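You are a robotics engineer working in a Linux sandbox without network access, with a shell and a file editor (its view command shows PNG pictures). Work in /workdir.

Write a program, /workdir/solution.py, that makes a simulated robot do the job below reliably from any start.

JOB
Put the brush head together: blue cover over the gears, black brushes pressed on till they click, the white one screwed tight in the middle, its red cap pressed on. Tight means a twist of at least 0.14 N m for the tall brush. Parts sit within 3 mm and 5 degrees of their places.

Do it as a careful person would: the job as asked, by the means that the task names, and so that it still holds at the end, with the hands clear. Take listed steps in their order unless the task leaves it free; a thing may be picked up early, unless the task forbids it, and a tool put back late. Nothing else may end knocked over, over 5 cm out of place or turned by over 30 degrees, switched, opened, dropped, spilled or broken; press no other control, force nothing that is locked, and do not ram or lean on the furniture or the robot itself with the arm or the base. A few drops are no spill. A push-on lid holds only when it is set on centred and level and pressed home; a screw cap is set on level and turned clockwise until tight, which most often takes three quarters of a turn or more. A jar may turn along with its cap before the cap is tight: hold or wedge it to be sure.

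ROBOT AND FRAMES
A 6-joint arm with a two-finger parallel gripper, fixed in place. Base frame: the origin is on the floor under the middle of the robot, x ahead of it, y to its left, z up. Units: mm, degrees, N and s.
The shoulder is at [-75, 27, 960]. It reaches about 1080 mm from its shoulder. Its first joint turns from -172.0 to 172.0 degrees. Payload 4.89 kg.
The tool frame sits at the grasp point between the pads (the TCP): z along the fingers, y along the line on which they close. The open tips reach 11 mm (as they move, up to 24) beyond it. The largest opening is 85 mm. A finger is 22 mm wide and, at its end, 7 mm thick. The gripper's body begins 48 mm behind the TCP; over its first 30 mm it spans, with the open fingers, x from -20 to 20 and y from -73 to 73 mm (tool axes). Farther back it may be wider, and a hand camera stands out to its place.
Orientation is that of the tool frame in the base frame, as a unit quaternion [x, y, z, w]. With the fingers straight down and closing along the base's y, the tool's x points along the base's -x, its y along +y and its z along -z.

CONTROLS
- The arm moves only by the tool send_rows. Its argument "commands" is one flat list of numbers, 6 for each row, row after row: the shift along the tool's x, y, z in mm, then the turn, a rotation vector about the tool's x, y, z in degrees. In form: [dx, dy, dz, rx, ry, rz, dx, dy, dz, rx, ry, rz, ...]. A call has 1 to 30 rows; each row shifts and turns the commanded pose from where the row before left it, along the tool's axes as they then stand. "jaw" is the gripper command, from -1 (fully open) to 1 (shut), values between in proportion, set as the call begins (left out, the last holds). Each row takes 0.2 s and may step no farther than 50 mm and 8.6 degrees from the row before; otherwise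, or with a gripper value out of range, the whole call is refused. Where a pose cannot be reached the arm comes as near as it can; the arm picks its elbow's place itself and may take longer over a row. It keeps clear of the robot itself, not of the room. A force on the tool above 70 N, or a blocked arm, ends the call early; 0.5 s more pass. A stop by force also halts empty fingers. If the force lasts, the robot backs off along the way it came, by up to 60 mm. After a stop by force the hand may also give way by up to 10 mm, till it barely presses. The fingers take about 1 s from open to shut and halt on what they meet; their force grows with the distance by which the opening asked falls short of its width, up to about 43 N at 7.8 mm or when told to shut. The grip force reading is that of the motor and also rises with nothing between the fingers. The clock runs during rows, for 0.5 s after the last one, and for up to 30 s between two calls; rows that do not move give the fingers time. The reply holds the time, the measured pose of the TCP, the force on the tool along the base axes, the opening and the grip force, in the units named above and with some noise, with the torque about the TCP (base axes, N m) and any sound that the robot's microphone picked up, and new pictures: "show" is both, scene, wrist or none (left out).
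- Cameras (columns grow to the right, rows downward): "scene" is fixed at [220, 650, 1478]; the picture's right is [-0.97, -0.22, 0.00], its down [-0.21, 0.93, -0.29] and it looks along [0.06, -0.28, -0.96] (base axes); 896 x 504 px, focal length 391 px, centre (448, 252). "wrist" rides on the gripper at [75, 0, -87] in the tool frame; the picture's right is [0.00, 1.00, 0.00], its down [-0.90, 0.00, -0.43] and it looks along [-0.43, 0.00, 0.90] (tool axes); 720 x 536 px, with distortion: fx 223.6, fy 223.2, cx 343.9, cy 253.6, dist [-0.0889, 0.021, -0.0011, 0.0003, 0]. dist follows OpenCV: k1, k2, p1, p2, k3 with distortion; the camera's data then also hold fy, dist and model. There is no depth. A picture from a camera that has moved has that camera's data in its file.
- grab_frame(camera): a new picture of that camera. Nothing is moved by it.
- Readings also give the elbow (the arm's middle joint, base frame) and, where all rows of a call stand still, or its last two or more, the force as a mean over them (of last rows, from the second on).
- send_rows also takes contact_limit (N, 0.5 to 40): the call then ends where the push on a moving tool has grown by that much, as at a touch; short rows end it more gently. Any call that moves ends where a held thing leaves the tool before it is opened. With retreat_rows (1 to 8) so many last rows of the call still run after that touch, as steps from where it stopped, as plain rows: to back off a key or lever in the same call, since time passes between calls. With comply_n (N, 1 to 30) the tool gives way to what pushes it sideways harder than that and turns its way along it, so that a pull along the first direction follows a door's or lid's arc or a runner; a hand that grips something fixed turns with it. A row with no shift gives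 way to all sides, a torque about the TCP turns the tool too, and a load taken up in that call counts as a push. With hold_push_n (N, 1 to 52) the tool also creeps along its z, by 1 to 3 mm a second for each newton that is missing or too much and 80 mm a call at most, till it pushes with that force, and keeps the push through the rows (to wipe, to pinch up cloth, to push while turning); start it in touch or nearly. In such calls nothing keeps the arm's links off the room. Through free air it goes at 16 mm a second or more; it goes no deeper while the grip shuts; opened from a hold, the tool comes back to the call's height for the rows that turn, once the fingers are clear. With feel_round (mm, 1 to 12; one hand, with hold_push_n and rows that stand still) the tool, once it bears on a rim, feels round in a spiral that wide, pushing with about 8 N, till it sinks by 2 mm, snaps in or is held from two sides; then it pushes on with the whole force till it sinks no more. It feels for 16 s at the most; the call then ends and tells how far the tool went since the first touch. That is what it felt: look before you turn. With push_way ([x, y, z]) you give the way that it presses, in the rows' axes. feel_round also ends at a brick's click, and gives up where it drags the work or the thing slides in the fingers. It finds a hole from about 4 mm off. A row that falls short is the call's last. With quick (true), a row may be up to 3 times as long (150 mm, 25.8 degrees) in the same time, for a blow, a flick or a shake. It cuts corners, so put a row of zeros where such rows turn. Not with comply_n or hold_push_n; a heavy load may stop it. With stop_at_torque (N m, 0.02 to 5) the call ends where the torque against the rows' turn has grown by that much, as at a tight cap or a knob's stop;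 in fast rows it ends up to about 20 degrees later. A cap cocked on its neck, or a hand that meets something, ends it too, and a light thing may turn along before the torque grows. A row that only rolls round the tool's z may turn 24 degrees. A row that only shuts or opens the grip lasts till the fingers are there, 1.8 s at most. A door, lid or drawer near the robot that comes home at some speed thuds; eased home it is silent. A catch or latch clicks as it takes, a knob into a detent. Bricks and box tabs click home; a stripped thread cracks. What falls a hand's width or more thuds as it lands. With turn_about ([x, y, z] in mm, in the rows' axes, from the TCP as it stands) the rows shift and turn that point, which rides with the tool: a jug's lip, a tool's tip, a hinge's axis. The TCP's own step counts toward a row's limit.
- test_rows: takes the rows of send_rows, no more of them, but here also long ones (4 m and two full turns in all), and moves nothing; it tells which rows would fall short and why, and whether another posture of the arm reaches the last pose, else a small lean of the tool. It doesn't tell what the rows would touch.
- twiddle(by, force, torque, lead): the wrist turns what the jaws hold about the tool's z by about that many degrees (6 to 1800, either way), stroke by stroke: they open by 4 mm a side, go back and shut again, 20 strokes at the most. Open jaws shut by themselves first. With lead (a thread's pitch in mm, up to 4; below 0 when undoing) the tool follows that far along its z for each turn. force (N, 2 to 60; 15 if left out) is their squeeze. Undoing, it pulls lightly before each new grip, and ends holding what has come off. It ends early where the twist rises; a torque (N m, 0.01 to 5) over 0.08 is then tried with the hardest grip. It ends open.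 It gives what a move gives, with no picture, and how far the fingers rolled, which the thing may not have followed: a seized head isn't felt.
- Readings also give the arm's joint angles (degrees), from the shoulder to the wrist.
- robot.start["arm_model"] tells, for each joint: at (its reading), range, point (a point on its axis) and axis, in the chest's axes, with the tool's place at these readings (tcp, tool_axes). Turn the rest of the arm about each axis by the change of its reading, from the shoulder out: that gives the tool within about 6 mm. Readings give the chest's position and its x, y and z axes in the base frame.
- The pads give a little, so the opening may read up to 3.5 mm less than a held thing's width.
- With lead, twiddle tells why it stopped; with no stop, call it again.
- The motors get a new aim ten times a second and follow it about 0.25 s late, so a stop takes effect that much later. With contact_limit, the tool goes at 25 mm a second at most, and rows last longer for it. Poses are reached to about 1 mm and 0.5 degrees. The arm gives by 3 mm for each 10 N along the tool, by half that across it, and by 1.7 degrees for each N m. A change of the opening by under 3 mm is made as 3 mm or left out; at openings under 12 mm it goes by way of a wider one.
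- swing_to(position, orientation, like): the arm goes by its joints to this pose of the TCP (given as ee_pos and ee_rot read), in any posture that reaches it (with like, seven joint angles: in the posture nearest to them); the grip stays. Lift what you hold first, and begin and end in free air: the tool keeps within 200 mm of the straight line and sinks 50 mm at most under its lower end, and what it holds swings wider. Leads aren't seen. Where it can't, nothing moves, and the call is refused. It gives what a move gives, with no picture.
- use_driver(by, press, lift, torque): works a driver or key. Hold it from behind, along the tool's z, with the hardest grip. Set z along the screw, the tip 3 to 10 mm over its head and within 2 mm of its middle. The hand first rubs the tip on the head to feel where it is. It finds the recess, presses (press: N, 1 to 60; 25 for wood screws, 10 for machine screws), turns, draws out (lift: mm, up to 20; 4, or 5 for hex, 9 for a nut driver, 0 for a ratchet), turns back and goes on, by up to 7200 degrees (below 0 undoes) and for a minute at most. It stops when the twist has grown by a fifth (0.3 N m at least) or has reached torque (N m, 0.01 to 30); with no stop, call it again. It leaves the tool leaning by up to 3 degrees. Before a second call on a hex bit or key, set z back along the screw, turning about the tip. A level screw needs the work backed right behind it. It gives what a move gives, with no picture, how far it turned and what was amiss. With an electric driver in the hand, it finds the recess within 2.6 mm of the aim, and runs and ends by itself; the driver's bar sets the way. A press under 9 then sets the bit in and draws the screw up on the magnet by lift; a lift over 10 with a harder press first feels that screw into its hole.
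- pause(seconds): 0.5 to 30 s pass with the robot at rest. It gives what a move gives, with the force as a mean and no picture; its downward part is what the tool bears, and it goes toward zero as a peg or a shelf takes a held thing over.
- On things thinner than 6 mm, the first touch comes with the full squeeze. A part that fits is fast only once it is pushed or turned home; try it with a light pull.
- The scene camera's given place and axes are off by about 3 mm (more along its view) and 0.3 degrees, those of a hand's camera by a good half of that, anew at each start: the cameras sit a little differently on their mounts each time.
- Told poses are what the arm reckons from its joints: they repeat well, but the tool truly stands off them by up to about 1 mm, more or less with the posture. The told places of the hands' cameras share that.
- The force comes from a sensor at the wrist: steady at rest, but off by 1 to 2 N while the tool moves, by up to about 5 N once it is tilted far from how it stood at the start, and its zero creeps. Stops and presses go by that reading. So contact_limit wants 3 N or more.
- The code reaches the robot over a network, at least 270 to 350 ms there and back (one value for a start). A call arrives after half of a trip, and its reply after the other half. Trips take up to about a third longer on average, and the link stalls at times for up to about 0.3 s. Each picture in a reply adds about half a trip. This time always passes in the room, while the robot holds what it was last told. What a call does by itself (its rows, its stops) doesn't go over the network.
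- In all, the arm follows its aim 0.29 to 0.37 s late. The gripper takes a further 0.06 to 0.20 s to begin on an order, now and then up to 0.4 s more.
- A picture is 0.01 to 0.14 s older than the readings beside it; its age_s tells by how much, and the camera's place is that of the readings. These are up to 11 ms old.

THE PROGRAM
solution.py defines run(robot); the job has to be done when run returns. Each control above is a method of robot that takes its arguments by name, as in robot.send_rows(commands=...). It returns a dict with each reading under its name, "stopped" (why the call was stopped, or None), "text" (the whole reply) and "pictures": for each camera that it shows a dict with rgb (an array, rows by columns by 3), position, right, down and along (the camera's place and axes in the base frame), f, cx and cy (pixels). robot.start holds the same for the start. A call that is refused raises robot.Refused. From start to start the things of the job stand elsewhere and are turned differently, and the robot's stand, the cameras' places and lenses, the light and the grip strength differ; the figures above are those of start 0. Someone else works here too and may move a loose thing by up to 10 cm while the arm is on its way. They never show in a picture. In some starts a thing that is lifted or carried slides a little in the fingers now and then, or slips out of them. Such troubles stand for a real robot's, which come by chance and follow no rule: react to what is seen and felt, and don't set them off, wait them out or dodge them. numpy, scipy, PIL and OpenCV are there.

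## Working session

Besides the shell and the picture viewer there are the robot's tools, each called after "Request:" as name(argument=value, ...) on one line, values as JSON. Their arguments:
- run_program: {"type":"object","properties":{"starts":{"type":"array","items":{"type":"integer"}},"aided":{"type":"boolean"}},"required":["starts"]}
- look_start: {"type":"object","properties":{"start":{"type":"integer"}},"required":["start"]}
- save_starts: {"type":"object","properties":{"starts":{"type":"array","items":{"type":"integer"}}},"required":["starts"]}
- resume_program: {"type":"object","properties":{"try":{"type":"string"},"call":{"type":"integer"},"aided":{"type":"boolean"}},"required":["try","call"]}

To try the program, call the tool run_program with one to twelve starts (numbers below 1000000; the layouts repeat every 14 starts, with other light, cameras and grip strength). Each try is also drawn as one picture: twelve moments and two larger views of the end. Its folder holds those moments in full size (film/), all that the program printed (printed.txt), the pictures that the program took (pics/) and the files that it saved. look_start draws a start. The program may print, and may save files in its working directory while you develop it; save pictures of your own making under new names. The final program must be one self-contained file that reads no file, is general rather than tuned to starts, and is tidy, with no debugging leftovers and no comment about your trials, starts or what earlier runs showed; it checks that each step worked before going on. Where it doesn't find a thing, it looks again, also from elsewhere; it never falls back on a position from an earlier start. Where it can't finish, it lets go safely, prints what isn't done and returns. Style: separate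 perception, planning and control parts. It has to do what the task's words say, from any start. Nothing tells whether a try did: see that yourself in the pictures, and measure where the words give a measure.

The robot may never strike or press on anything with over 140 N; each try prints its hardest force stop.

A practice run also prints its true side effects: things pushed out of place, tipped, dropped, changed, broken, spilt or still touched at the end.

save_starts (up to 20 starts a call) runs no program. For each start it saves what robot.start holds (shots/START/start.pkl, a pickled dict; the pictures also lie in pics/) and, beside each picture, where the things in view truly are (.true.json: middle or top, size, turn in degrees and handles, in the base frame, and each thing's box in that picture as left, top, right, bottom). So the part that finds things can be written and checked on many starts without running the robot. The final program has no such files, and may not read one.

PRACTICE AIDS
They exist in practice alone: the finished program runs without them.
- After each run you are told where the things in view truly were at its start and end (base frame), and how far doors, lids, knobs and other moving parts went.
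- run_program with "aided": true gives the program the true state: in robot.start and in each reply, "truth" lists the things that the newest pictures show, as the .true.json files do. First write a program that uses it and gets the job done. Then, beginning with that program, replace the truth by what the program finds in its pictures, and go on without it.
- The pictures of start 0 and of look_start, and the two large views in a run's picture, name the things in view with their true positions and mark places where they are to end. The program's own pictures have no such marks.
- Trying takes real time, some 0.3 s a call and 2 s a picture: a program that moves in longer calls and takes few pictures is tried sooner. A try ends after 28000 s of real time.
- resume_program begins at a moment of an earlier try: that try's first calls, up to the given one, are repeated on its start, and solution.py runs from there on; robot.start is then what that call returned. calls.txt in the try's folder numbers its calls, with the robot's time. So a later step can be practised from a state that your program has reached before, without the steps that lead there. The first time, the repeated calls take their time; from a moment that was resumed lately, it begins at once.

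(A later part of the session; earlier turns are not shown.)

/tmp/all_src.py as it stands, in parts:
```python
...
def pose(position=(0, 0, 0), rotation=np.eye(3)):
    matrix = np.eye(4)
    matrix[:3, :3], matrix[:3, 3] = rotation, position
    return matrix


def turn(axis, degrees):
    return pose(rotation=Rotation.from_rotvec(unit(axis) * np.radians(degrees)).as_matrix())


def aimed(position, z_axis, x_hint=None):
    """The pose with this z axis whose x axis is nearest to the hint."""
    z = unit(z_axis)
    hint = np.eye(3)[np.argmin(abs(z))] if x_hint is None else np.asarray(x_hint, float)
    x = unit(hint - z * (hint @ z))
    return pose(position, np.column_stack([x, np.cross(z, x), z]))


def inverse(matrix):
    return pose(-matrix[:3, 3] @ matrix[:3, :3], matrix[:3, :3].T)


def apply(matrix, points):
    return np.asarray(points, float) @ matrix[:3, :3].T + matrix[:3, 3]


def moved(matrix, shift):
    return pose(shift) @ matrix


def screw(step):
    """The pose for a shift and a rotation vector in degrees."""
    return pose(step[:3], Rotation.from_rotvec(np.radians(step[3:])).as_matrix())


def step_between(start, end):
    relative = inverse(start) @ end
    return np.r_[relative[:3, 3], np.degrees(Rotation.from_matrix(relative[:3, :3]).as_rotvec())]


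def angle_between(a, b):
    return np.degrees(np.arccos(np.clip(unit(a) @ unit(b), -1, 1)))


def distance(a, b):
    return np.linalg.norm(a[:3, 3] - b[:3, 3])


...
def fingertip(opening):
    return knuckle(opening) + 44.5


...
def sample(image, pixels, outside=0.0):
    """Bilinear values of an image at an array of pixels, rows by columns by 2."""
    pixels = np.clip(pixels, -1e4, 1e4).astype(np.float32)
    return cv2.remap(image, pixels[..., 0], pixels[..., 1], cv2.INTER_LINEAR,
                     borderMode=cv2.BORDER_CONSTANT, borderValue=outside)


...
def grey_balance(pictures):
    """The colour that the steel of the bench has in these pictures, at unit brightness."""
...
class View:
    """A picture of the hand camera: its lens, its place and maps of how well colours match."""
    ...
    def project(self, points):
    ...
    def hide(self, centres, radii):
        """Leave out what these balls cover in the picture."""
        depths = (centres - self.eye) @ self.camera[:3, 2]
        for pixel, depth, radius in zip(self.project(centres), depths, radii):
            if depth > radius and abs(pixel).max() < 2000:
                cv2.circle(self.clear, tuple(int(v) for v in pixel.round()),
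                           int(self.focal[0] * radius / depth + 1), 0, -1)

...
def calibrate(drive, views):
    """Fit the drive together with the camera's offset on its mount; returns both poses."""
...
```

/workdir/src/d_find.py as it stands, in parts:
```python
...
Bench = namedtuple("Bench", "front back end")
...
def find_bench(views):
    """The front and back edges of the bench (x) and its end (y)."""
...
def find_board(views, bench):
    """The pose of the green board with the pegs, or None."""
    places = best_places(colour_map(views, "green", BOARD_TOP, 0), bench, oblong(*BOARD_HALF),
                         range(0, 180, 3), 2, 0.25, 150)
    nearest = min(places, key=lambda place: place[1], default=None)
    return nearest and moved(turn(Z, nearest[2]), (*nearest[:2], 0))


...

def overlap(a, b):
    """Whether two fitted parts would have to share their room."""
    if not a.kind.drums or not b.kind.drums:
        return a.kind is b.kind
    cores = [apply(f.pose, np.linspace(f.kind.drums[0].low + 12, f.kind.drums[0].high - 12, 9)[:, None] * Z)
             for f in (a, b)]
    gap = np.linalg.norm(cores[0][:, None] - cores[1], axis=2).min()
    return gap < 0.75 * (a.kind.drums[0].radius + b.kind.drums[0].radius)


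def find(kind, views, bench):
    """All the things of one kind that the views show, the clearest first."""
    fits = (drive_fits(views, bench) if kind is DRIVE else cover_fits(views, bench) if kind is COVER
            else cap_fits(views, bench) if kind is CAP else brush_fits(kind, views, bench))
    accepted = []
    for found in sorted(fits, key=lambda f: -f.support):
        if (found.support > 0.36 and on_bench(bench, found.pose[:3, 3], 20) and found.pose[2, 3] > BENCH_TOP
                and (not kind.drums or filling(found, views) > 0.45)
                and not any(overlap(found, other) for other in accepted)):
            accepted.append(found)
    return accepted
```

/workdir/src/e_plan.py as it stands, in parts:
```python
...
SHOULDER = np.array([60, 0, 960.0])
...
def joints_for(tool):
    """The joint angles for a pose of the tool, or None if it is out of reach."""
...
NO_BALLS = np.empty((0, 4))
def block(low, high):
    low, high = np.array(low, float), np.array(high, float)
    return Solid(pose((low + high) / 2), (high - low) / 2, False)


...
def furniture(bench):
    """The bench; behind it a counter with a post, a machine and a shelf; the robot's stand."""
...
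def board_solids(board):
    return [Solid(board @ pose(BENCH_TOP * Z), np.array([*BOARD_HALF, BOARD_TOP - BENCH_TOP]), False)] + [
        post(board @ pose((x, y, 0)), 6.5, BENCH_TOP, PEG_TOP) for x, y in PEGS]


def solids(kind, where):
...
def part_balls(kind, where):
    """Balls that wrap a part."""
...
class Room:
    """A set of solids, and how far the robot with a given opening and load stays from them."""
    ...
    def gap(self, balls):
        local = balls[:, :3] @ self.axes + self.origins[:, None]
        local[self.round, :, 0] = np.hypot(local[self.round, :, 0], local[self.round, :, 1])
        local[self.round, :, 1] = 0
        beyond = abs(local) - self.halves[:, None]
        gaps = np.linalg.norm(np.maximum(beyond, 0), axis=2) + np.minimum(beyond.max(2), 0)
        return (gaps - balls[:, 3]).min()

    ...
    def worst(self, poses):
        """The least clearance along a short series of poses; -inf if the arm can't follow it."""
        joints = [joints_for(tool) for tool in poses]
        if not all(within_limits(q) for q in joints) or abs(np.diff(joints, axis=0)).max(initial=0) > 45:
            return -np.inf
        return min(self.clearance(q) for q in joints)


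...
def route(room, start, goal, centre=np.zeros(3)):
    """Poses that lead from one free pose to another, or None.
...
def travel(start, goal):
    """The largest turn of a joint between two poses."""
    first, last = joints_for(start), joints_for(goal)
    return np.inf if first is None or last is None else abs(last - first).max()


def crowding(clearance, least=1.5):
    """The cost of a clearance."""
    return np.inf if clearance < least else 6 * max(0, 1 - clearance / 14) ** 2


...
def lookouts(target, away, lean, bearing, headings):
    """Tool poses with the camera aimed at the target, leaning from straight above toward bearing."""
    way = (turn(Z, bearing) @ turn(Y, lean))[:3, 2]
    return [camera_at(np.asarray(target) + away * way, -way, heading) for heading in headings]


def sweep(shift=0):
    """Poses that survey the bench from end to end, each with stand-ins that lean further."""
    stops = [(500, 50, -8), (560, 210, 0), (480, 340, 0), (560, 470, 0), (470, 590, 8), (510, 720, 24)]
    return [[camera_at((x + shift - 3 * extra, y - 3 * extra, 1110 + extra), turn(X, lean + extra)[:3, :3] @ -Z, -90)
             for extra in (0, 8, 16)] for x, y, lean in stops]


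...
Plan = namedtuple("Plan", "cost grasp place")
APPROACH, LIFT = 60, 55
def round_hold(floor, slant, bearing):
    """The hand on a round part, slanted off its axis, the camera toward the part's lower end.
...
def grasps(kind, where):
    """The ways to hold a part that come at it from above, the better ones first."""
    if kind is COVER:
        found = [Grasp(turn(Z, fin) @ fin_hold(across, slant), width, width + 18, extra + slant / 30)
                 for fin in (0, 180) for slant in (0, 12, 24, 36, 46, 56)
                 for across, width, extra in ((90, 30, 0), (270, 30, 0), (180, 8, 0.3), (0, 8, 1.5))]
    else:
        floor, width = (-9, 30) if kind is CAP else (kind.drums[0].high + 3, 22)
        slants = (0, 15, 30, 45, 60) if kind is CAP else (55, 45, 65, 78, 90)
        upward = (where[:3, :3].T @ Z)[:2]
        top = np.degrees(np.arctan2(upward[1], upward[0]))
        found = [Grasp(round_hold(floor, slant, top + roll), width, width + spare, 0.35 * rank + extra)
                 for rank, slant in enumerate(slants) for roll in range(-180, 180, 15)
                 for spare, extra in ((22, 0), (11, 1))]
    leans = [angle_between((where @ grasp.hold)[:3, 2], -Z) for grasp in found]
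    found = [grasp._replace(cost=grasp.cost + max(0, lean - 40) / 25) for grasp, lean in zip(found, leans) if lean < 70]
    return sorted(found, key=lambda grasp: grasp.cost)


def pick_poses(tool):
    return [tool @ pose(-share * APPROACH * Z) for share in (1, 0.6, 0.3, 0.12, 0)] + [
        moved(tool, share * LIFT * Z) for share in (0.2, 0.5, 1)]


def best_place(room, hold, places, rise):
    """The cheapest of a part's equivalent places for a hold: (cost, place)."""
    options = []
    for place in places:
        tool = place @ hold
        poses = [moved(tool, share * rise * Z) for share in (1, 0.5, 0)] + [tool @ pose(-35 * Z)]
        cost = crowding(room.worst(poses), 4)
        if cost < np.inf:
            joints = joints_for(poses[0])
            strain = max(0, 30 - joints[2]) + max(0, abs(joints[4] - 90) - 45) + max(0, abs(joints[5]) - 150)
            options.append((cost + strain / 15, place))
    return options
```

```bash
cd /workdir; python - <<'E'
s=open('src/e_plan.py').read()
s=s.replace("((90, 30, 0), (270, 30, 0), (180, 8, 0.3), (0, 8, 1.5))","((90, 30, 0), (270, 30, 0), (0, 8, 0.4))")
s=s[:s.index("def best_place")]+'''def strain(tool):
    """The cost of a posture near the arm's limits."""
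    joints = joints_for(tool)
    return (max(0, 30 - joints[2]) + max(0, abs(joints[4] - 90) - 45) + max(0, abs(joints[5]) - 150)) / 15


def choose_place(room, hold, seat, start):
    """The best of a seat's equivalent places for a part held like this: (cost, place)."""
    best = (np.inf, None)
    for yaw in range(0, 360, 90 if seat.kind is COVER else 15):
        place = seat.pose @ turn(Z, yaw)
        tool = place @ hold
        poses = [moved(tool, share * seat.entry * Z) for share in (1, 0.5, 0)] + [tool @ pose(-35 * Z)]
        cost = crowding(room.worst(poses), 4)
        if cost < np.inf:
            cost += strain(poses[0]) + travel(start, poses[0]) / 90
            best = min(best, (cost, place), key=lambda option: option[0])
    return best


def choose_grasp(part, others, seat, start, failed=()):
    """The best plan to take a part to its seat, unlike the tool poses that have failed, or None."""
    best, rooms = Plan(np.inf, None, None), {}
    for grasp in grasps(part.kind, part.pose):
        if grasp.cost + 1 >= best.cost:
            break
        tool = part.pose @ grasp.hold
        room = rooms.setdefault(grasp.opening, Room(others, grasp.opening))
        cost = grasp.cost + crowding(room.worst(pick_poses(tool)))
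        cost += 3 * sum(np.linalg.norm(step_between(tool, other)) < 20 for other in failed)
        if cost + 1 < best.cost:
            extra, place = choose_place(room, grasp.hold, seat, tool)
            cost += extra + strain(moved(tool, LIFT * Z)) + travel(start, tool) / 400
            best = min(best, Plan(cost, grasp, place), key=lambda plan: plan.cost)
    return best if best.grasp else None


def choose_press(room, top, start):
    """The pose that puts the shut fingertips on a point from above, or None."""
    options = []
    for slant, bearing in itertools.product((0, 15, 30, 45), range(0, 360, 15)):
        tool = turn(Z, bearing) @ turn(Y, slant) @ aimed((0, 0, 0), -Z, X)
        tool = moved(tool, top - apply(tool, (11 if slant else 0, 0, fingertip(0))))
        cost = crowding(room.worst([moved(tool, rise * Z) for rise in (25, -12)]), 0)
        if cost < np.inf:
            options.append((cost + strain(tool) + slant / 60 + travel(start, tool) / 60, tool))
    return min(options, key=lambda option: option[0], default=(0, None))[1]


def choose_stroke(room, brush, start):
    """How to hold the mounted white brush for clockwise strokes: (hold, degrees a stroke) or None."""
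    for slant, stroke in ((0, 120), (15, 120), (15, 90), (28, 90), (28, 60), (40, 60)):
        options = []
        for bearing in range(0, 360, 15):
            hold = round_hold(WHITE.drums[0].high + 4, slant, bearing)
            poses = [brush @ turn(Z, -angle) @ hold for angle in np.linspace(0, stroke, 5)]
            if min(room.worst(poses), room.worst([moved(poses[0], 50 * Z), poses[0]])) > 4:
                options.append((max(strain(tool) for tool in poses) + travel(start, poses[0]) / 200, hold))
        if options:
            return min(options, key=lambda option: option[0])[1], stroke
    return None


# ---- Seats ----------------------------------------------------------------------------

# Heights over the final pose. entry: where the part can come in sideways; mouth: where it first
# can meet a spindle or pin; slack: the most at which a part that has slid on comes to rest.
Seat = namedtuple("Seat", "kind pose entry mouth slack")


def seats(drive):
    """All seats in the order of assembly; the black brushes far from the robot come first."""
    def above(place, height):
        return drive @ pose(place + (height - GEAR_TOP) * Z)

    black = [Seat(BLACK, above(place, BRUSH_SEAT + 74), 65, 32, 8) for place in SPINDLES[1:]]
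    black.sort(key=lambda seat: -np.linalg.norm(seat.pose[:2, 3] - SHOULDER[:2]))
    return [Seat(COVER, above(SPINDLES[0], COVER_SEAT), 75, 39, 3.5), *black,
            Seat(WHITE, above(SPINDLES[0], BRUSH_SEAT + 98), 175, 20, 12),
            Seat(CAP, above(SPINDLES[0], CAP_SEAT + 12), 40, 12, 6.5)]
'''
open('src/e_plan.py','w').write(s)
E
cat > src/f_arm.py <<'E'


# ======================================================================================
# Control
# ======================================================================================

class Setback(Exception):
    """A step did not go as planned."""


class Arm:
    """Moves the tool and keeps the newest readings."""

    STILL = np.zeros(6)

    def __init__(self, robot):
        self.robot = robot
        self.clicks = 0
        self._read(robot.start)

    def _read(self, reply):
        self.tool = pose(reply["ee_pos"], Rotation.from_quat(reply["ee_rot"]).as_matrix())
        self.opening = reply["opening"]
        self.force = np.array(reply.get("mean force", reply["force"]), float)
        self.torque = np.array(reply["wrist_torque"], float)
        self.stopped = reply.get("stopped")
        sounds = [line for line in reply.get("text", "").splitlines() if line.startswith("heard")]
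        self.clicks += any("snap" in line or "click" in line for line in sounds)

    def send(self, rows, **options):
        """Send rows; returns whether they ran to their end."""
        for first in range(0, len(rows), 30):
            commands = [float(value) for value in np.ravel(rows[first:first + 30])]
            self._read(self.robot.send_rows(commands=commands, **options))
            if self.stopped:
                return False
        return True

    def _rows(self, poses, pace):
        """Rows through the poses, each of at most pace mm and 8 degrees."""
        def size(a, b):
            step = step_between(a, b)
            return max(np.linalg.norm(step[:3]) / pace, np.linalg.norm(step[3:]) / 8)

        rows, here = [], self.tool
        for index, goal in enumerate(poses):
            if index + 1 < len(poses) and size(here, poses[index + 1]) <= 1:
                continue
            count, step = int(size(here, goal)) + 1, step_between(here, goal)
            stops = [here @ screw(step * share) for share in np.linspace(0, 1, count + 1)]
            rows += [step_between(a, b) for a, b in zip(stops, stops[1:])]
            here = goal
        return rows

    def follow(self, poses, pace=40):
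        """Go through free air and come to rest."""
        if not self.send(self._rows(poses, pace) + [self.STILL] * 2):
            raise Setback(self.stopped)
        miss = step_between(self.tool, poses[-1])
        if np.linalg.norm(miss[:3]) > 6 or np.linalg.norm(miss[3:]) > 3:
            raise Setback("the arm fell short of its goal")

    def feel(self, goal, limit, pace=2):
        """Go straight toward a pose till the tool meets something; returns whether it did."""
        return not self.send(self._rows([goal], pace), contact_limit=limit)

    def nudge(self, shift):
        """Shift the commanded pose along the base axes, also under load, and read the force."""
        count = int(np.linalg.norm(shift) / 4) + 1
        row = np.r_[np.asarray(shift) @ self.tool[:3, :3] / count, 0, 0, 0]
        self.send([row] * count + [self.STILL] * 3)

    def rest(self):
        self.send([self.STILL] * 3)
        return self.force

    def grip(self, opening):
        self.send([self.STILL] * 3, jaw=float(np.clip(1 - 2 * opening / FULL_OPENING, -1, 1)))

    def unload(self, free):
        """Give way till the force is back at its reading in free air."""
        for _ in range(8):
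            push = self.rest() - free
            if np.linalg.norm(push) < 3:
                return
            self.nudge(push * [0.3, 0.3, 0.45])

    def picture(self):
        return self.robot.grab_frame(camera="wrist")["pictures"]["wrist"]
E
cat > src/g_job.py <<'E'


# ======================================================================================
# The job
# ======================================================================================

NEEDED = {COVER: 1, BLACK: 4, WHITE: 1, CAP: 1}
HOPS = [(0, 0), (3.5, 0), (-3.5, 0), (0, 3.5), (0, -3.5), (7, 0), (-7, 0), (4, 4), (-4, -4), (4, -4), (-4, 4)]
PRESS_FORCE = 56
TIGHT_TORQUE = 0.2
THREAD_PITCH = 1.7
ATTEMPTS = 7


class Workplace:
    """What is known of the bench and the things on it, kept up by looking."""

    def __init__(self, arm):
        self.arm = arm
        self.balance, self.mount = None, np.eye(4)
        self.bench = self.board = self.drive = None
        self.loose, self.mounted, self.views = [], [], []

    def obstacles(self, but=None):
        if self.bench is None:
            return furniture(Bench(280, 280 + BENCH_DEPTH, -30)) + [block((250, -200, 0), (900, 1400, 960))]
        found = furniture(self.bench)
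        if self.board is not None:
            found += board_solids(self.board)
        if self.drive is not None:
            found += solids(DRIVE, self.drive)
        for thing in self.loose + self.mounted:
            if thing is not but:
                found += solids(thing.kind, thing.pose)
        return found

    def room(self, load=NO_BALLS):
        return Room(self.obstacles(), self.arm.opening, load)

    def go_to_any(self, options):
        """Go to the first of these poses that can be reached; returns whether there was one."""
        room = self.room()
        for goal in options:
            way = room.worst([goal]) > 14 and route(room, self.arm.tool, goal)
            if way:
                self.arm.follow(way)
                return True
        return False

    def view(self, hide_mounted=True):
        view = View(self.arm.picture(), self.arm.opening, self.arm.tool, self.balance, self.mount)
        for seat in self.mounted if hide_mounted else ():
            if seat.kind is not COVER:
                balls = part_balls(seat.kind, seat.pose)
                view.hide(balls[:, :3], balls[:, 3])
        return view

    def missing(self, kind):
        return NEEDED[kind] - sum(thing.kind is kind for thing in self.loose + self.mounted)

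    def explore(self):
        """The first survey: find the bench, the drive and the loose parts."""
        shots = []
        for shift in (0, 90, -90):
            for options in sweep(shift):
                if self.go_to_any(options):
                    shots.append((self.arm.picture(), self.arm.opening, self.arm.tool))
            self.balance = grey_balance([shot[0] for shot in shots])
            views = [View(*shot, self.balance) for shot in shots]
            bench = find_bench(views)
            drives = find(DRIVE, views, bench)
            if drives:
                break
        else:
            raise Setback("the drive is nowhere to be seen")
        self.bench, self.drive = bench, drives[0].pose
        self.note(views)
        self.measure_drive(views)
        self.note(views)

    def measure_drive(self, far_views):
        """Look at the gears with the hand turned all ways: this also tells the camera's offset."""
        home = np.degrees(np.arctan2(*(SHOULDER - self.drive[:3, 3])[1::-1]))
        views = list(far_views)
        for heading, side in ((-80, -70), (10, 0), (100, 70), (190, 0)):
            options = [tool for away in (200, 260, 320) for lean, bearing in ((20, side), (25, side / 2), (35, 0))
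                       for tool in lookouts(self.drive[:3, 3], away, lean, home + bearing,
                                            (home + 180 + heading, home + 150 + heading))]
            if self.go_to_any(options):
                views.append(self.view())
        self.drive, self.mount = calibrate(self.drive, views)

    def note(self, views):
        """Take in what these views show; things that they don't cover are remembered."""
        self.views = views
        self.loose = [thing for thing in self.loose if sightings(thing, views) < 2]
        for kind in NEEDED:
            if sum(seat.kind is kind for seat in self.mounted) < NEEDED[kind]:
                found = [thing for thing in find(kind, views, self.bench)
                         if not any(overlap(thing, seat) for seat in self.mounted)]
                kept = [thing for thing in self.loose
                        if thing.kind is kind and not any(overlap(thing, other) for other in found)]
                self.loose = [thing for thing in self.loose if thing.kind is not kind]
                self.loose += (found + kept)[:self.missing(kind)]
        if sum(bool(view.clear.any()) for view in views) > 3:
            self.board = find_board(views, self.bench)

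    def survey(self, shift=0):
        self.arm.grip(FULL_OPENING)
        self.note([self.view() for options in sweep(shift) if self.go_to_any(options)])

    def look_round(self, point, count=2):
        """Views of a point from different sides."""
        blockers = Room(furniture(self.bench)[1:] + [solid for seat in self.mounted if seat.kind is not COVER
                                                     for solid in solids(seat.kind, seat.pose)], 0)
        options = [tool for away, lean in ((270, 22), (300, 8), (300, 38), (370, 22)) for bearing in range(0, 360, 45)
                   for tool in lookouts(point, away, lean, bearing, range(0, 360, 90))]
        views = []
        for _ in range(count):
            def cost(tool):
                sight = apply(tool, CAMERA_IN_TOOL) - point
                line = np.column_stack([point + np.linspace(0.1, 1, 12)[:, None] * sight, np.zeros(12)])
                spread = min((angle_between(sight, view.eye - point) for view in views), default=90)
                return (travel(self.arm.tool, tool) / 60 + np.linalg.norm(sight) / 100
                        + max(0, 45 - blockers.gap(line)) / 10 + max(0, 38 - spread) / 4)

            if self.go_to_any(sorted(options, key=cost)):
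                views.append(self.view())
        return views


class Assembler:
    """Takes the parts to their seats, one after the other."""

    def __init__(self, robot):
        self.arm = Arm(robot)
        self.place = Workplace(self.arm)
        self.part = self.grasp = self.hold = None
        self.failed_holds = []

    # ---- Picking ----

    def choose(self, seat):
        """The loose part that is easiest to take to this seat, with its plan."""
        plans = [(choose_grasp(part, self.place.obstacles(but=part), seat, self.arm.tool, self.failed_holds), part)
                 for part in self.place.loose if part.kind is seat.kind]
        return min(((plan, part) for plan, part in plans if plan), key=lambda pair: pair[0].cost, default=(None, None))

    def locate(self, seat):
        """Look for a part for this seat, first where one was seen, then all over the bench."""
        for shift in (None, 0, 80, -80):
            if shift is not None:
                self.place.survey(shift)
            plan, part = self.choose(seat)
            known = [thing for thing in self.place.loose if thing.kind is seat.kind]
            if known:
                self.place.note(self.place.look_round((part or known[0]).pose[:3, 3]))
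                plan, part = self.choose(seat)
            if plan and sightings(part, self.place.views) >= 2:
                return part, plan.grasp
        raise Setback("none is in sight and within reach")

    def pick(self, part, grasp):
        arm = self.arm
        arm.grip(grasp.opening)
        way = route(self.place.room(), arm.tool, pick_poses(part.pose @ grasp.hold)[0])
        if not way:
            self.failed_holds.append(part.pose @ grasp.hold)
            raise Setback("there is no free way to it")
        arm.follow(way)
        view = self.place.view()
        near = fit(part.kind, part.pose, [view], (6, 6, 6, 5, 5, 5), reaches=(8, 5, 3))
        if near.support < 0.3 or distance(near.pose, part.pose) > 7:
            raise Setback("it is not where it was")
        tool = fit(part.kind, near.pose, self.place.views + [view], (3, 3, 3, 3, 3, 3), reaches=(4, 3)).pose @ grasp.hold
        arm.follow([tool @ pose(-0.8 * APPROACH * Z)])
        arm.feel(tool, 6, pace=4)
        if distance(arm.tool, tool) < 3:
            arm.grip(25 if part.kind is CAP else 0)
            if grasp.width - 5 < arm.opening < grasp.width + 3:
                self.part, self.grasp, self.hold = part, grasp, inverse(tool @ inverse(grasp.hold)) @ arm.tool
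                self.place.loose = [thing for thing in self.place.loose if thing is not part]
                arm.follow([moved(arm.tool, LIFT * Z)], pace=12)
                return
            arm.grip(grasp.opening)
        self.failed_holds.append(tool)
        arm.follow([tool @ pose(-APPROACH * Z)], pace=15)
        raise Setback("the fingers did not get hold of it")

    def check_grip(self):
        if self.arm.opening < self.grasp.width - 6:
            raise Setback("it slipped out of the fingers")

    def measure_hold(self):
        """See how the part sits in the fingers now."""
        self.check_grip()
        views, pivot = [self.place.view(hide_mounted=False)], self.arm.tool @ pose(14 * Z)
        guess = self.arm.tool @ inverse(self.hold)
        spread = (3, 0.7, 3, 1, 5, 2)
        best = fit(self.part.kind, guess, views, spread, pivot, reaches=(8, 5, 3, 3))
        if best.support < 0.5:
            for shift, angle in itertools.product((0, -7, 7), (0, -8, 8, -18, 18, -30, 30)):
                slid = pivot @ screw((0, 0, shift, 0, angle, 0)) @ inverse(pivot) @ guess
                found = fit(self.part.kind, slid, views, spread, pivot)
                if found.support > best.support + 0.04:
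                    best = found
        if best.support > 0.25:
            self.hold = inverse(best.pose) @ self.arm.tool
        return best

    # ---- Setting on ----

    def carry(self, seat):
        """Bring the held part over its seat; returns the place that suits the arm."""
        arm = self.arm
        place = choose_place(self.place.room(), self.hold, seat, arm.tool)[1]
        load = part_balls(seat.kind, inverse(self.hold))
        way = place is not None and route(self.place.room(load), arm.tool, moved(place, seat.entry * Z) @ self.hold,
                                          inverse(self.hold)[:3, 3])
        if not way:
            raise Setback("there is no free way to its seat")
        arm.follow(way, pace=30)
        return place

    def line_up(self, place, rise):
        """Hold the part upright, this high over a place, correcting for how it sits in the fingers."""
        for _ in range(4):
            self.arm.follow([moved(place, rise * Z) @ self.hold], pace=12)
            self.measure_hold()
            off = step_between(moved(place, rise * Z), self.arm.tool @ inverse(self.hold))
            if np.linalg.norm(off[:3]) < 2.5 and np.linalg.norm(off[3:5]) < 2:
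                break
        self.arm.follow([moved(place, rise * Z) @ self.hold], pace=12)

    def height_over(self, place):
        return (self.arm.tool @ inverse(self.hold))[2, 3] - place[2, 3]

    def set_on(self, seat, place):
        """Lower the part onto its seat; where it lands on a tip, lift it and try close by."""
        arm = self.arm
        self.line_up(place, seat.entry)
        ahead = aimed((0, 0, 0), Z, arm.tool[:3, 0] - arm.tool[:3, 2])
        for hop in HOPS:
            aim = moved(place, apply(ahead, (*hop, 0)))
            self.line_up(aim, seat.mouth + 10)
            free = arm.force
            for limit in (5, 7, 9):
                touched = arm.feel(moved(arm.tool, -(self.height_over(place) + 5) * Z), limit)
                self.check_grip()
                if not touched or not seat.slack < self.height_over(place) < seat.mouth - 4:
                    break
                arm.unload(free)
            if self.height_over(place) < seat.slack:
                arm.unload(free)
                return
        raise Setback("it does not slide onto its seat")

    def let_go(self):
        self.arm.grip(self.grasp.width + 16)
        self.part = None
        self.arm.follow([self.arm.tool @ pose(-35 * Z), moved(self.arm.tool @ pose(-35 * Z), 20 * Z)], pace=15)

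    def put_back(self):
        """Lay a held part down where it came from."""
        arm, tool = self.arm, self.part.pose @ self.hold
        load = part_balls(self.part.kind, inverse(self.hold))
        for rise in (0, 60, 120, 180):
            way = route(self.place.room(load), moved(arm.tool, rise * Z), moved(tool, LIFT * Z), inverse(self.hold)[:3, 3])
            if way and self.place.room(load).worst([moved(arm.tool, rise * Z)]) > 0:
                arm.follow([moved(arm.tool, rise * Z)], pace=12)
                arm.follow(way, pace=30)
                break
        arm.feel(moved(arm.tool, (tool[2, 3] - arm.tool[2, 3] - 10) * Z), 5, pace=4)
        self.place.loose.append(self.part)
        self.failed_holds.append(tool)
        self.let_go()

    # ---- Making fast ----

    def press(self, seat):
        """Push a part home with the shut fingertips; returns whether it clicked."""
        arm, clicks = self.arm, self.arm.clicks
        top = apply(seat.pose, max(drum.high for drum in seat.kind.drums) * Z)
        others = [thing for thing in self.place.mounted if thing is seat or seat.kind is CAP and thing.kind is WHITE]
        tool = choose_press(Room(self.place.obstacles(but=others), 0), top, arm.tool)
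        way = tool is not None and route(self.place.room(), arm.tool, moved(tool, 22 * Z))
        if not way:
            raise Setback("there is no room to press it")
        arm.follow(way)
        arm.grip(0)
        free = arm.force
        touched = arm.feel(moved(tool, -8 * Z), 5)
        height = arm.tool[2, 3] - tool[2, 3]
        for _ in range(25 if touched else 0):
            push = arm.force - free
            if arm.clicks > clicks or push[2] > PRESS_FORCE:
                break
            arm.nudge((0.25 * push[0], 0.25 * push[1], -2.5))
        arm.unload(free)
        arm.follow([moved(tool, 25 * Z)], pace=12)
        if not touched:
            raise Setback("it is not on its seat")
        return arm.clicks > clicks

    def screw_tight(self, seat):
        """Turn the white brush clockwise, stroke by stroke, till it resists hard enough."""
        arm = self.arm
        found = choose_stroke(Room(self.place.obstacles(but=[seat]), 38), seat.pose, arm.tool)
        way = found and route(self.place.room(), arm.tool, moved(seat.pose @ found[0], 50 * Z))
        if not way:
            raise Setback("there is no room to turn it")
        hold, stroke = found
        arm.follow(way)
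        arm.grip(38)
        rise, squeeze, tight, twist = 3 * THREAD_PITCH, 3.5, 0, 0
        arm.feel(moved(seat.pose @ hold, rise * Z), 6, pace=4)
        for _ in range(int(6 * 360 / stroke)):
            poses = [moved(seat.pose @ turn(Z, -angle) @ hold, max(0, rise - THREAD_PITCH * angle / 360) * Z)
                     for angle in np.linspace(0, 20 if tight else stroke, 17)]
            arm.follow(poses[:1])
            arm.grip(22 - squeeze)
            if not 19 < arm.opening < 25:
                arm.grip(38)
                raise Setback("it is not on its seat")
            arm.follow(poses)
            loaded = np.r_[arm.force, arm.torque]
            arm.grip(38)
            change = loaded - np.r_[arm.force, arm.torque]
            lever = (arm.tool[:3, 3] - seat.pose[:3, 3]) / 1000
            twist = (change[3:] + np.cross(lever, change[:3]))[2]
            rise = max(0, rise - THREAD_PITCH * stroke / 360)
            tight = tight + 1 if twist > TIGHT_TORQUE else 0
            if tight == 2:
                break
            if 0.1 < twist <= TIGHT_TORQUE:
                squeeze += 1.5
            arm.follow(poses[::-1])
        arm.follow([moved(arm.tool, 50 * Z)], pace=15)
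        return tight > 0

    def sits_right(self, seat):
        views = self.place.look_round(seat.pose[:3, 3])
        found = max((fit(COVER, seat.pose @ turn(Z, yaw), views) for yaw in (0, 90)), key=lambda f: f.support)
        off = step_between(seat.pose, found.pose)
        return found.support > 0.4 and np.linalg.norm(off[:3]) < 2.7 and angle_between(found.pose[:3, 2], Z) < 3

    # ---- The order of work ----

    def mount(self, seat):
        """One attempt at one seat; returns whether the part is known to be fast."""
        self.pick(*self.locate(seat))
        place = self.carry(seat)
        clicks = self.arm.clicks
        self.set_on(seat, place)
        self.let_go()
        seat = seat._replace(pose=place)
        self.place.mounted.append(seat)
        try:
            if seat.kind is COVER:
                if not self.sits_right(seat):
                    raise Setback("it does not sit right")
                return True
            if seat.kind is WHITE:
                return self.screw_tight(seat)
            return self.arm.clicks > clicks or self.press(seat)
        except Setback:
            self.place.mounted.pop()
            raise

    def recover(self):
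        """After a setback: end with empty, free fingers."""
        if self.part and self.arm.opening > self.grasp.width - 6:
            self.put_back()
        self.part = None

    def assemble(self):
        """Returns what is not done."""
        self.place.explore()
        undone, todo = [], seats(self.place.drive)
        while todo:
            seat = todo[0]
            for _ in range(ATTEMPTS):
                try:
                    if not self.mount(seat):
                        undone.append(f"{seat.kind.name}: on its seat, but not known to be fast")
                    todo.pop(0)
                    break
                except Setback as setback:
                    print(f"{seat.kind.name}: {setback}")
                    self.recover()
            else:
                return undone + [f"{seat.kind.name}: not mounted" for seat in todo]
        return undone


def run(robot):
    assembler = Assembler(robot)
    undone = assembler.assemble()
    print("Not done: " + "; ".join(undone) if undone else "The brush head is assembled.")
E
python - <<'E'
s=open('/workdir/src/g_job.py').read()
s=s.replace("def obstacles(self, but=None):","def obstacles(self, but=()):").replace("if thing is not but:","if not any(thing is other for other in but):").replace("obstacles(but=part)","obstacles(but=[part])")
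open('/workdir/src/g_job.py','w').write(s)
s=open('/workdir/src/d_find.py').read()
s=s.replace('''def overlap(a, b):''','''def sightings(thing, views):
    """The number of views that show most of a thing."""
    points = apply(thing.pose, 35 * np.vstack([np.eye(3), -np.eye(3)]))[None]
    return sum(sample(view.clear, view.project(points)).mean() > 0.7 for view in views)


def overlap(a, b):''').replace("if (found.support > 0.36 and on_bench","if (found.support > 0.36 and sightings(found, views) > (kind is not COVER) and on_bench")
open('/workdir/src/d_find.py','w').write(s)
E
cat > dev/debug.py <<'E'


# ---------------- development logging (not part of the final program) ----------------
import pickle, time
np.set_printoptions(precision=1, suppress=True, linewidth=200)
_n = [0]; _A = [None]; _clock = [0]; _calls = [0]
def _yaw(p): return np.degrees(np.arctan2(p[1, 0], p[0, 0]))
def _d(f): return '%s %s ax%s s%.2f' % (f.kind.name[:5], f.pose[:3, 3], np.round(f.pose[:3, 2] * 100).astype(int), f.support)
def _log(*a): print('[%4.0f #%d p%d]' % (_clock[0], _calls[0], _n[0] - 1), *a)
def _wrap(cls, name, after):
    old = getattr(cls, name)
    def new(self, *a, **k):
        r = old(self, *a, **k); after(self, r, *a); return r
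    setattr(cls, name, new)
def _pic(self):
    o = self.robot.grab_frame(camera='wrist'); pic = o['pictures']['wrist']; _calls[0] += 1
    P = _A[0].place
    pickle.dump(dict(pic={k: v for k, v in pic.items() if k != 'rgb'}, p=self.tool[:3, 3], R=self.tool[:3, :3], opening=self.opening, truth=o.get('truth'),
                     mount=P.mount, balance=P.balance, hold=_A[0].hold, mounted=[(s.kind.name, s.pose) for s in P.mounted]), open('v%03d.pkl' % _n[0], 'wb'))
    _n[0] += 1
    return pic
Arm.picture = _pic
def _rd(self, r, reply):
    _clock[0] = reply.get('clock', 0); _calls[0] += 'text' in reply and reply is not self.robot.start
    for l in reply.get('text', '').splitlines():
        if l.startswith('heard'): _log(l)
    if self.stopped and 'as was asked' not in self.stopped: _log('STOPPED', self.stopped)
_wrap(Arm, '_read', _rd)
_wrap(Arm, 'feel', lambda s, r, g, *a: _log('  feel', r, 'left', g[:3, 3] - s.tool[:3, 3], 'F', s.force))
_wrap(Workplace, 'note', lambda s, r, v: _log('note', len(v), ' | '.join(_d(f) for f in s.loose)))
_wrap(Workplace, 'measure_drive', lambda s, r, v: _log('drive', s.bench, s.drive[:3, 3], '%.1f' % _yaw(s.drive), 'mount', np.round(step_between(np.eye(4), s.mount), 2).tolist()))
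_wrap(Assembler, 'locate', lambda s, r, seat: _log('LOCATE', _d(r[0]), 'slant %.0f lean %.0f open %d' % (angle_between(r[1].hold[:3, 2], -Z), angle_between((r[0].pose @ r[1].hold)[:3, 2], -Z), r[1].opening)))
_wrap(Assembler, 'pick', lambda s, r, *a: _log('picked', s.arm.opening))
_wrap(Assembler, 'measure_hold', lambda s, r: _log('  hold s%.2f n%d' % (r.support, r.count), step_between(inverse(s.grasp.hold), inverse(s.hold)), 'at', r.pose[:3, 3]))
_wrap(Assembler, 'set_on', lambda s, r, seat, place: _log('set on %.1f' % s.height_over(place), 'q', joints_for(s.arm.tool)))
_wrap(Assembler, 'press', lambda s, r, seat: _log('pressed', r))
_wrap(Assembler, 'screw_tight', lambda s, r, seat: _log('screwed', r))
_wrap(Arm, 'unload', lambda s, r, free: _log('  unloaded', s.force - free))
_wrap(Arm, 'nudge', lambda s, r, sh: _log('    nudge z%.1f' % s.tool[2, 3], s.force))
_init = Assembler.__init__
def _i(self, robot): _init(self, robot); _A[0] = self
Assembler.__init__ = _i
E
cat > build.sh <<'E'
#!/bin/bash
cd /workdir; cat src/[a-z]_*.py > solution.py
if [ "$1" != final ]; then
sed -i 's/^\( *\)\(rise = max(0, rise - THREAD_PITCH \* stroke.*\)$/\1\2; _log("  stroke twist %.2f"%twist, change[:3], squeeze)/' solution.py
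cat dev/debug.py >> solution.py; [ -n "$1" ] && cat $1 >> solution.py; fi
python -c "import solution" ; rm -rf __pycache__
E
chmod +x build.sh; ./build.sh
```

```text
(no output)
```

Request:
run_program(starts=[2], aided=true)

```text
start 2: the program ran to its end; ended at 1643 s after 815 calls; force stops 0; side effects: none; picture: runs/013_start2/film.png
truly, at the start (base frame, mm): brush drive middle [480.0, 660.0, 786.0], turned -90.0 degrees; gear cover middle [412.0, 919.0, 778.0], turned -90.0 degrees; short brush middle [542.0, 509.0, 785.0], turned -139.0 degrees; short brush middle [486.0, 341.0, 784.0], turned -16.0 degrees; short brush middle [340.0, 567.0, 777.0], turned 90.0 degrees; short brush middle [631.0, 344.0, 777.0], turned 42.0 degrees; tall brush middle [332.0, 488.0, 782.0], turned 108.0 degrees; bumper cap middle [445.0, 487.0, 770.0], turned -37.0 degrees; cutlery burnisher power switch middle [830.0, 59.0, 935.0], turned to 90.0 degrees (shut 0.0, open 90.0)
truly, at the end (base frame, mm): brush drive middle [480.0, 660.0, 786.0], turned -90.0 degrees; gear cover middle [480.0, 660.0, 795.0], turned -91.0 degrees; short brush middle [523.0, 617.0, 864.0], turned 67.0 degrees; short brush middle [523.0, 703.0, 864.0], turned -34.0 degrees; short brush middle [340.0, 568.0, 777.0], turned 90.0 degrees; short brush middle [437.0, 703.0, 864.0], turned 94.0 degrees; tall brush middle [332.0, 488.0, 782.0], turned 108.0 degrees; bumper cap middle [445.0, 487.0, 770.0], turned -37.0 degrees; brush head cover board middle [470.0, 870.0, 758.0], turned -90.0 degrees; brush head brush board middle [470.0, 415.0, 762.0], turned -90.0 degrees
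truly, parts that move: cutlery burnisher power switch turns from 0 (shut) to 90 (open) degrees: 90 at the start, 90 to 90 on the way, 90 at the end; cutlery burnisher lid turns from 0 (shut) to 83 (open) degrees: -0 at the start, -0 to -0 on the way, -0 at the end
te 2 black [339.1 568.2 775.4] ax[100   0   0] s0.62 | white [332.8 490.  781. ] ax[93 35  7] s0.63 | red c [443.6 487.8 767.5] ax[ 0 14 99] s0.66
[1459 #722 p253] note 6 black [338.3 569.  772.1] ax[100   0   1] s0.62 | white [332.9 489.4 778.3] ax[93 36  6] s0.66 | red c [445.1 487.5 769.9] ax[ 8 -9 99] s0.80
[1469 #726 p255] note 2 black [338.4 567.6 775.5] ax[100   1   4] s0.57 | white [332.5 490.  781.2] ax[93 35  7] s0.67 | red c [445.2 486.5 766.8] ax[-26  36  90] s0.65
[1492 #739 p261] note 6 black [338.  568.7 772.3] ax[100   0   0] s0.66 | white [333.1 489.5 778. ] ax[93 36  6] s0.67 | red c [444.7 487.8 768. ] ax[14 -2 99] s0.79
[1502 #743 p263] note 2 black [338.6 567.7 775.4] ax[100   1   3] s0.58 | white [332.8 490.2 781.2] ax[93 35  7] s0.68 | red c [445.9 485.6 765. ] ax[-25  48  84] s0.56
[1525 #756 p269] note 6 black [338.5 569.1 772.3] ax[100   0   2] s0.65 | white [332.8 489.5 778.7] ax[93 36  7] s0.68 | red c [445.  487.7 769.4] ax[ -2 -11  99] s0.78
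[1535 #760 p271] note 2 black [338.9 568.1 775.1] ax[100   0   0] s0.62 | white [332.9 489.8 780.7] ax[93 35  7] s0.63 | red c [443.7 487.8 767.6] ax[-1 13 99] s0.66
black brush: none is in sight and within reach
[1542 #764 p273] note 2 black [338.9 568.1 775.3] ax[100   0   0] s0.61 | white [333.  489.9 780.6] ax[93 35  7] s0.64 | red c [443.7 488.1 767.8] ax[ 0 13 99] s0.66
[1565 #777 p279] note 6 black [338.2 569.2 771.7] ax[100  -1   1] s0.62 | white [332.9 489.4 778.2] ax[93 36  7] s0.66 | red c [445.  487.5 769.5] ax[ 7 -8 99] s0.80
[1576 #781 p281] note 2 black [338.2 567.8 775.9] ax[100   1   5] s0.58 | white [332.3 490.5 781.5] ax[93 35  8] s0.69 | red c [445.4 485.9 765.3] ax[-27  46  85] s0.56
[1599 #794 p287] note 6 black [338.3 568.7 772.5] ax[100   0   0] s0.67 | white [333.1 489.3 778. ] ax[93 36  6] s0.66 | red c [444.8 487.7 768.1] ax[14 -3 99] s0.80
[1609 #798 p289] note 2 black [338.5 567.8 774.9] ax[100   1   3] s0.57 | white [332.7 490.2 780.7] ax[93 35  7] s0.67 | red c [445.3 486.9 766.5] ax[-24  35  91] s0.65
[1632 #811 p295] note 6 black [338.4 569.1 772.1] ax[100  -1   2] s0.65 | white [332.9 489.6 778.6] ax[93 36  8] s0.67 | red c [445.  487.8 769.4] ax[ -2 -10 100] s0.78
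[1642 #815 p297] note 2 black [338.9 568.2 775.3] ax[100   0   0] s0.62 | white [332.7 489.8 780.9] ax[93 35  7] s0.64 | red c [443.7 487.9 767.8] ax[-1 13 99] s0.65
black brush: none is in sight and within reach
Not done: black brush: not mounted; white brush: not mounted; red cap: not mounted
```

```bash
cd /workdir; head -c 9000 runs/013_start2/printed.txt | cut -c1-230
```

```text
[  20 #12 p5] note 6 blue  [411.7 921.1 766. ] ax[ -1  -9 100] s0.85 | black [485.2 340.3 779.8] ax[28 96  0] s0.74 | black [631.8 342.8 773. ] ax[-68  73   2] s0.73 | black [337.6 567.4 771.2] ax[100   0   1] s0.62 | black [541.9
[  57 #22 p9] drive Bench(front=284.0, back=666.0, end=-28.0) [480.  660.9 779.7] 0.0 mount [-1.12, -1.12, 0.22, -0.41, 0.16, -0.04]
[  57 #22 p9] note 6 blue  [412.  921.7 768.7] ax[ -1  -9 100] s0.85 | black [632.1 344.7 772.7] ax[-68  73   3] s0.73 | black [485.6 341.6 780.7] ax[28 96  0] s0.73 | black [338.3 568.7 772.1] ax[100   0   1] s0.62 | black [542.1
[  74 #27 p11] note 2 blue  [411.9 920.6 770.4] ax[ -1  -7 100] s0.75 | black [632.1 344.7 772.7] ax[-68  73   3] s0.73 | black [485.6 341.6 780.7] ax[28 96  0] s0.73 | black [338.3 568.7 772.1] ax[100   0   1] s0.62 | black [542.
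[  74 #27 p11] LOCATE blue  [411.9 920.6 770.4] ax[ -1  -7 100] s0.75 slant 12 lean 16 open 48
[  86 #32 p12]   feel False left [-0.6  0.8 -0.8] F [-0.8 -0.8  0.3]
[  90 #34 p12] picked 30.1
[  97 #37 p13]   hold s0.71 n122 [ 0.8  0.7 -1.6  0.1 -0.6 -0.2] at [481.3 660.3 862.5]
[ 101 #40 p14]   hold s0.71 n124 [ 0.9  0.8 -2.   0.3 -0.5 -0.1] at [479.9 660.5 836.5]
[ 110 #42 p14]   feel True left [ 0.  -0.7 -3.2] F [-0.3 -0.4  0.6]
[ 111 #43 p14]   unloaded [-0.1 -0.2  1.1]
[ 111 #43 p14] set on -2.3 q [ 48.3  41.8  85.7 136.1  81.9 138.7]
[ 130 #53 p18] note 2 black [485.4 341.2 782.5] ax[28 96 -2] s0.67 | black [630.2 343.6 776.2] ax[-68  73   1] s0.63 | black [338.3 568.7 772.1] ax[100   0   1] s0.62 | black [542.1 509.3 783.2] ax[-66  75   2] s0.55 | white [332.
[ 130 #53 p18] LOCATE black [485.4 341.2 782.5] ax[28 96 -2] s0.67 slant 55 lean 36 open 44
black brush: it is not where it was
[ 149 #61 p21] note 2 black [485.9 342.  782.2] ax[28 96 -2] s0.66 | black [630.3 344.7 774.8] ax[-68  74   1] s0.61 | black [338.3 568.7 772.1] ax[100   0   1] s0.62 | black [542.1 509.3 783.2] ax[-66  75   2] s0.55 | white [332.
[ 149 #61 p21] LOCATE black [485.9 342.  782.2] ax[28 96 -2] s0.66 slant 55 lean 36 open 44
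black brush: it is not where it was
[ 163 #68 p24] note 2 black [486.  342.2 782.3] ax[28 96 -2] s0.66 | black [630.1 344.6 775.4] ax[-68  73   2] s0.59 | black [338.3 568.7 772.1] ax[100   0   1] s0.62 | black [542.1 509.3 783.2] ax[-66  75   2] s0.55 | white [332.
[ 163 #68 p24] LOCATE black [486.  342.2 782.3] ax[28 96 -2] s0.66 slant 55 lean 36 open 44
[ 175 #73 p25]   feel False left [-0.9  0.7 -0.4] F [2.  0.7 2.3]
[ 180 #75 p25] picked 21.7
[ 187 #78 p26]   hold s0.58 n106 [ 1.6 -0.6 -0.6 -0.1  1.9 -0.3] at [523.2 702.  928.3]
[ 191 #81 p27]   hold s0.56 n111 [ 1.8 -0.1 -3.3  0.1  2.2 -0.1] at [523.6 703.  903.3]
[ 193 #83 p28]   hold s0.56 n111 [ 1.7 -0.  -3.6  0.1  2.8 -0.1] at [522.3 703.3 906.6]
[ 201 #85 p28]   feel True left [-0.2 -0.4 -4.2] F [-1.  -1.5  0.1]
[ 202 #86 p28]   unloaded [ 0.3 -0.   1.4]
[ 202 #86 p28] set on -0.8 q [ 36.   42.   86.4 165.4  50.1 -40.3]
[ 214 #91 p28]   feel True left [-0.5  0.1 -9.1] F [-0.8 -1.1  0.8]
[ 216 #92 p28]     nudge z964.6 [-1.  -1.1  4.8]
[ 217 #93 p28]     nudge z964.5 [-1.1 -1.1  8.3]
[ 219 #94 p28]     nudge z964.5 [-1.3 -1.1 11.7]
[ 221 #95 p28]     nudge z964.3 [-1.6 -0.9 16.9]
[ 223 #96 p28]     nudge z964.3 [-1.7 -2.  20.5]
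[ 224 #97 p28]     nudge z964.2 [-1.7 -1.6 25.5]
[ 226 #98 p28]     nudge z964.1 [-1.6 -1.1 29.5]
[ 228 #99 p28] heard: snap
[ 228 #99 p28]     nudge z963.0 [-2.8 -1.3 31.8]
[ 232 #101 p28]     nudge z963.4 [ 0.3 -1.7  7. ]
[ 235 #103 p28]     nudge z963.4 [-0.8 -0.7  2.1]
[ 237 #104 p28]   unloaded [0.5 0.7 2.8]
[ 239 #105 p28] pressed True
[ 248 #109 p30] note 2 black [631.6 343.6 776.5] ax[-68  74   0] s0.63 | black [542.4 507.7 785.6] ax[-65  76   0] s0.52 | black [338.3 568.7 772.1] ax[100   0   1] s0.62 | white [332.6 487.  781.9] ax[93 34  9] s0.62 | red c [445
[ 248 #109 p30] LOCATE black [631.6 343.6 776.5] ax[-68  74   0] s0.63 slant 55 lean 38 open 44
[ 263 #114 p31]   feel False left [ 0.2 -0.7  0.6] F [0.2 0.  1.4]
[ 268 #116 p31] picked 22.0
[ 274 #119 p32]   hold s0.56 n109 [ 1.6 -0.3 -2.9  0.9  1.9  0.2] at [438.2 702.3 927.7]
[ 276 #121 p33]   hold s0.53 n114 [ 3.3 -0.8 -3.5  0.2 -0.5  0.2] at [437.1 701.4 929.4]
[ 278 #123 p34]   hold s0.56 n109 [ 2.1 -0.1 -2.8  1.   2.   0.3] at [438.  704.  929.7]
[ 281 #125 p35]   hold s0.56 n108 [ 1.8 -0.4 -2.6  1.   2.5  0.2] at [437.3 704.2 930.4]
[ 284 #128 p36]   hold s0.59 n108 [ 1.9 -0.3 -2.9  1.   2.3  0.3] at [437.7 703.3 906.2]
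[ 292 #130 p36]   feel True left [ 0.2  0.6 -4.2] F [-1.2 -1.9  0.6]
[ 294 #131 p36]   unloaded [-0.1 -0.5  1.8]
[ 294 #131 p36] set on -0.8 q [ 40.7  37.   97.5 175.2  53.3 -34.5]
[ 305 #136 p36]   feel True left [-0.3  0.  -9.1] F [-1.  -1.3  0.5]
[ 307 #137 p36]     nudge z964.5 [-1.2 -1.4  4.8]
[ 309 #138 p36]     nudge z964.4 [-1.2 -1.4  8.4]
[ 310 #139 p36]     nudge z964.3 [-1.1 -1.5 12.3]
[ 312 #140 p36] heard: snap
[ 312 #140 p36]     nudge z963.3 [-1.7 -2.  16.2]
[ 316 #142 p36]     nudge z963.5 [ 0.6 -2.   2.3]
[ 319 #144 p36]     nudge z963.5 [-0.5 -1.3  0.3]
[ 320 #145 p36]   unloaded [-0.   0.2  0.7]
[ 322 #146 p36] pressed True
[ 331 #150 p38] note 2 black [546.1 505.5 790.9] ax[-58  78  25] s0.50 | black [338.3 568.7 772.1] ax[100   0   1] s0.62 | white [332.6 487.  781.9] ax[93 34  9] s0.62 | red c [445.7 488.  770.9] ax[  4  -7 100] s0.72
[ 331 #150 p38] LOCATE black [546.1 505.5 790.9] ax[-58  78  25] s0.50 slant 55 lean 34 open 44
black brush: it is not where it was
[ 347 #157 p41] note 2 black [339.8 567.7 775.6] ax[100   0   2] s0.62 | black [541.4 510.1 784.1] ax[-65  76   4] s0.49 | white [334.4 488.7 781.1] ax[93 35  7] s0.63 | red c [445.7 487.8 770.7] ax[  6   1 100] s0.74
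[ 347 #157 p41] LOCATE black [541.4 510.1 784.1] ax[-65  76   4] s0.49 slant 55 lean 43 open 44
[ 360 #162 p42]   feel False left [-0.7  0.5 -0.3] F [-0.1 -0.1  0.8]
[ 365 #164 p42] picked 23.4
[ 370 #167 p43]   hold s0.41 n106 [-2.2  0.9 -1.2  1.8  3.1  0.2] at [523.9 620.5 927.7]
[ 373 #169 p44]   hold s0.43 n106 [-1.9  0.5 -1.1  2.1  3.7  0.2] at [522.1 618.1 930.2]
[ 377 #172 p45]   hold s0.42 n115 [ 0.  -0.4 -1.2  2.8  4.8  0.2] at [520.8 616.3 906.7]
[ 380 #174 p46]   hold s0.44 n116 [ 0.2 -0.9 -1.6  2.5  4.6  0.1] at [522.2 618.5 906.2]
[ 384 #176 p46]   feel True left [ -0.1  -0.3 -34.9] F [-0.7 -1.5  0.3]
[ 386 #178 p47]   hold s0.43 n115 [-0.3 -0.3 -1.5  2.6  4.4  0.2] at [520.5 616.1 906.7]
[ 391 #180 p47]   feel True left [  0.4   0.7 -35.1] F [-0.9 -1.4  0. ]
[ 393 #182 p48]   hold s0.42 n115 [-0.3 -0.1 -1.2  2.8  4.5  0.3] at [524.1 621.3 906.9]
[ 398 #184 p48]   feel True left [ -0.3  -0.2 -35. ] F [-0.4 -1.4  0. ]
[ 400 #186 p49]   hold s0.43 n115 [ 0.  -0.5 -1.3  2.6  4.4  0.2] at [524.8 615.3 906.6]
[ 405 #188 p49]   feel True left [ -0.2  -0.1 -35. ] F [-0.5 -1.3 -0.1]
[ 406 #190 p50]   hold s0.43 n115 [-0.   0.  -1.3  2.7  4.3  0.3] at [519.8 620.9 906.6]
[ 412 #192 p50]   feel True left [  0.1  -0.3 -35.3] F [-0.5 -1.5  0.4]
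[ 413 #194 p51]   hold s0.44 n115 [-0.1 -0.4 -1.5  2.7  4.5  0.3] at [518.6 613.2 906.1]
[ 418 #196 p51]   feel True left [ -0.6   0.3 -35.2] F [-0.5 -1.5  0. ]
[ 420 #198 p52]   hold s0.43 n115 [-0.  -0.4 -1.1  2.7  4.3  0.3] at [525.8 623.7 907.1]
[ 425 #200 p52]   feel True left [  0.2  -0.2 -34.7] F [-0.6 -1.5  0. ]
[ 427 #202 p53]   hold s0.43 n115 [ 0.3 -0.5 -1.2  2.8  4.5  0.3] at [524.  613.  906.5]
[ 432 #204 p53]   feel True left [  0.   -0.1 -35.5] F [-0.9 -1.6 -0.3]
[ 433 #206 p54]   hold s0.43 n115 [ 0.2 -0.4 -1.2  2.7  4.3  0.3] at [521.2 623.8 906.4]
[ 438 #208 p54]   feel True left [ -0.2  -0.5 -34.6] F [-0.5 -1.1  0. ]
[ 440 #210 p55]   hold s0.42 n115 [ 0.4  0.1 -0.9  2.8  3.9  0.5] at [516.6 617.6 906.8]
[ 445 #212 p55]   feel True left [ -0.1  -0.3 -35.8] F [-0.4 -1.6  0.1]
[ 447 #214 p56]   hold s0.41 n114 [ 0.3 -0.7 -1.2  2.5  4.4  0.2] at [527.2 619.9 906.3]
[ 452 #216 p56]   feel True left [ -0.4  -0.1 -34.8] F [-0.8 -1.6 -0.5]
black brush: it does not slide onto its seat
[ 463 #219 p56]   feel True left [  0.   -0.5 -15.5] F [ 0.8 -0.2  0.9]
[ 477 #225 p58] note 2 black [539.7 510.2 783.1] ax[ 61 -79  -3] s0.65 | black [339.8 567.7 775.6] ax[100   0   2] s0.62 | white [334.1 488.6 781.4] ax[93 36  6] s0.61 | red c [445.7 488.  770.6] ax[  4  -6 100] s0.72
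[ 477 #225 p58] LOCATE black [539.7 510.2 783.1] ax[ 61 -79 
```

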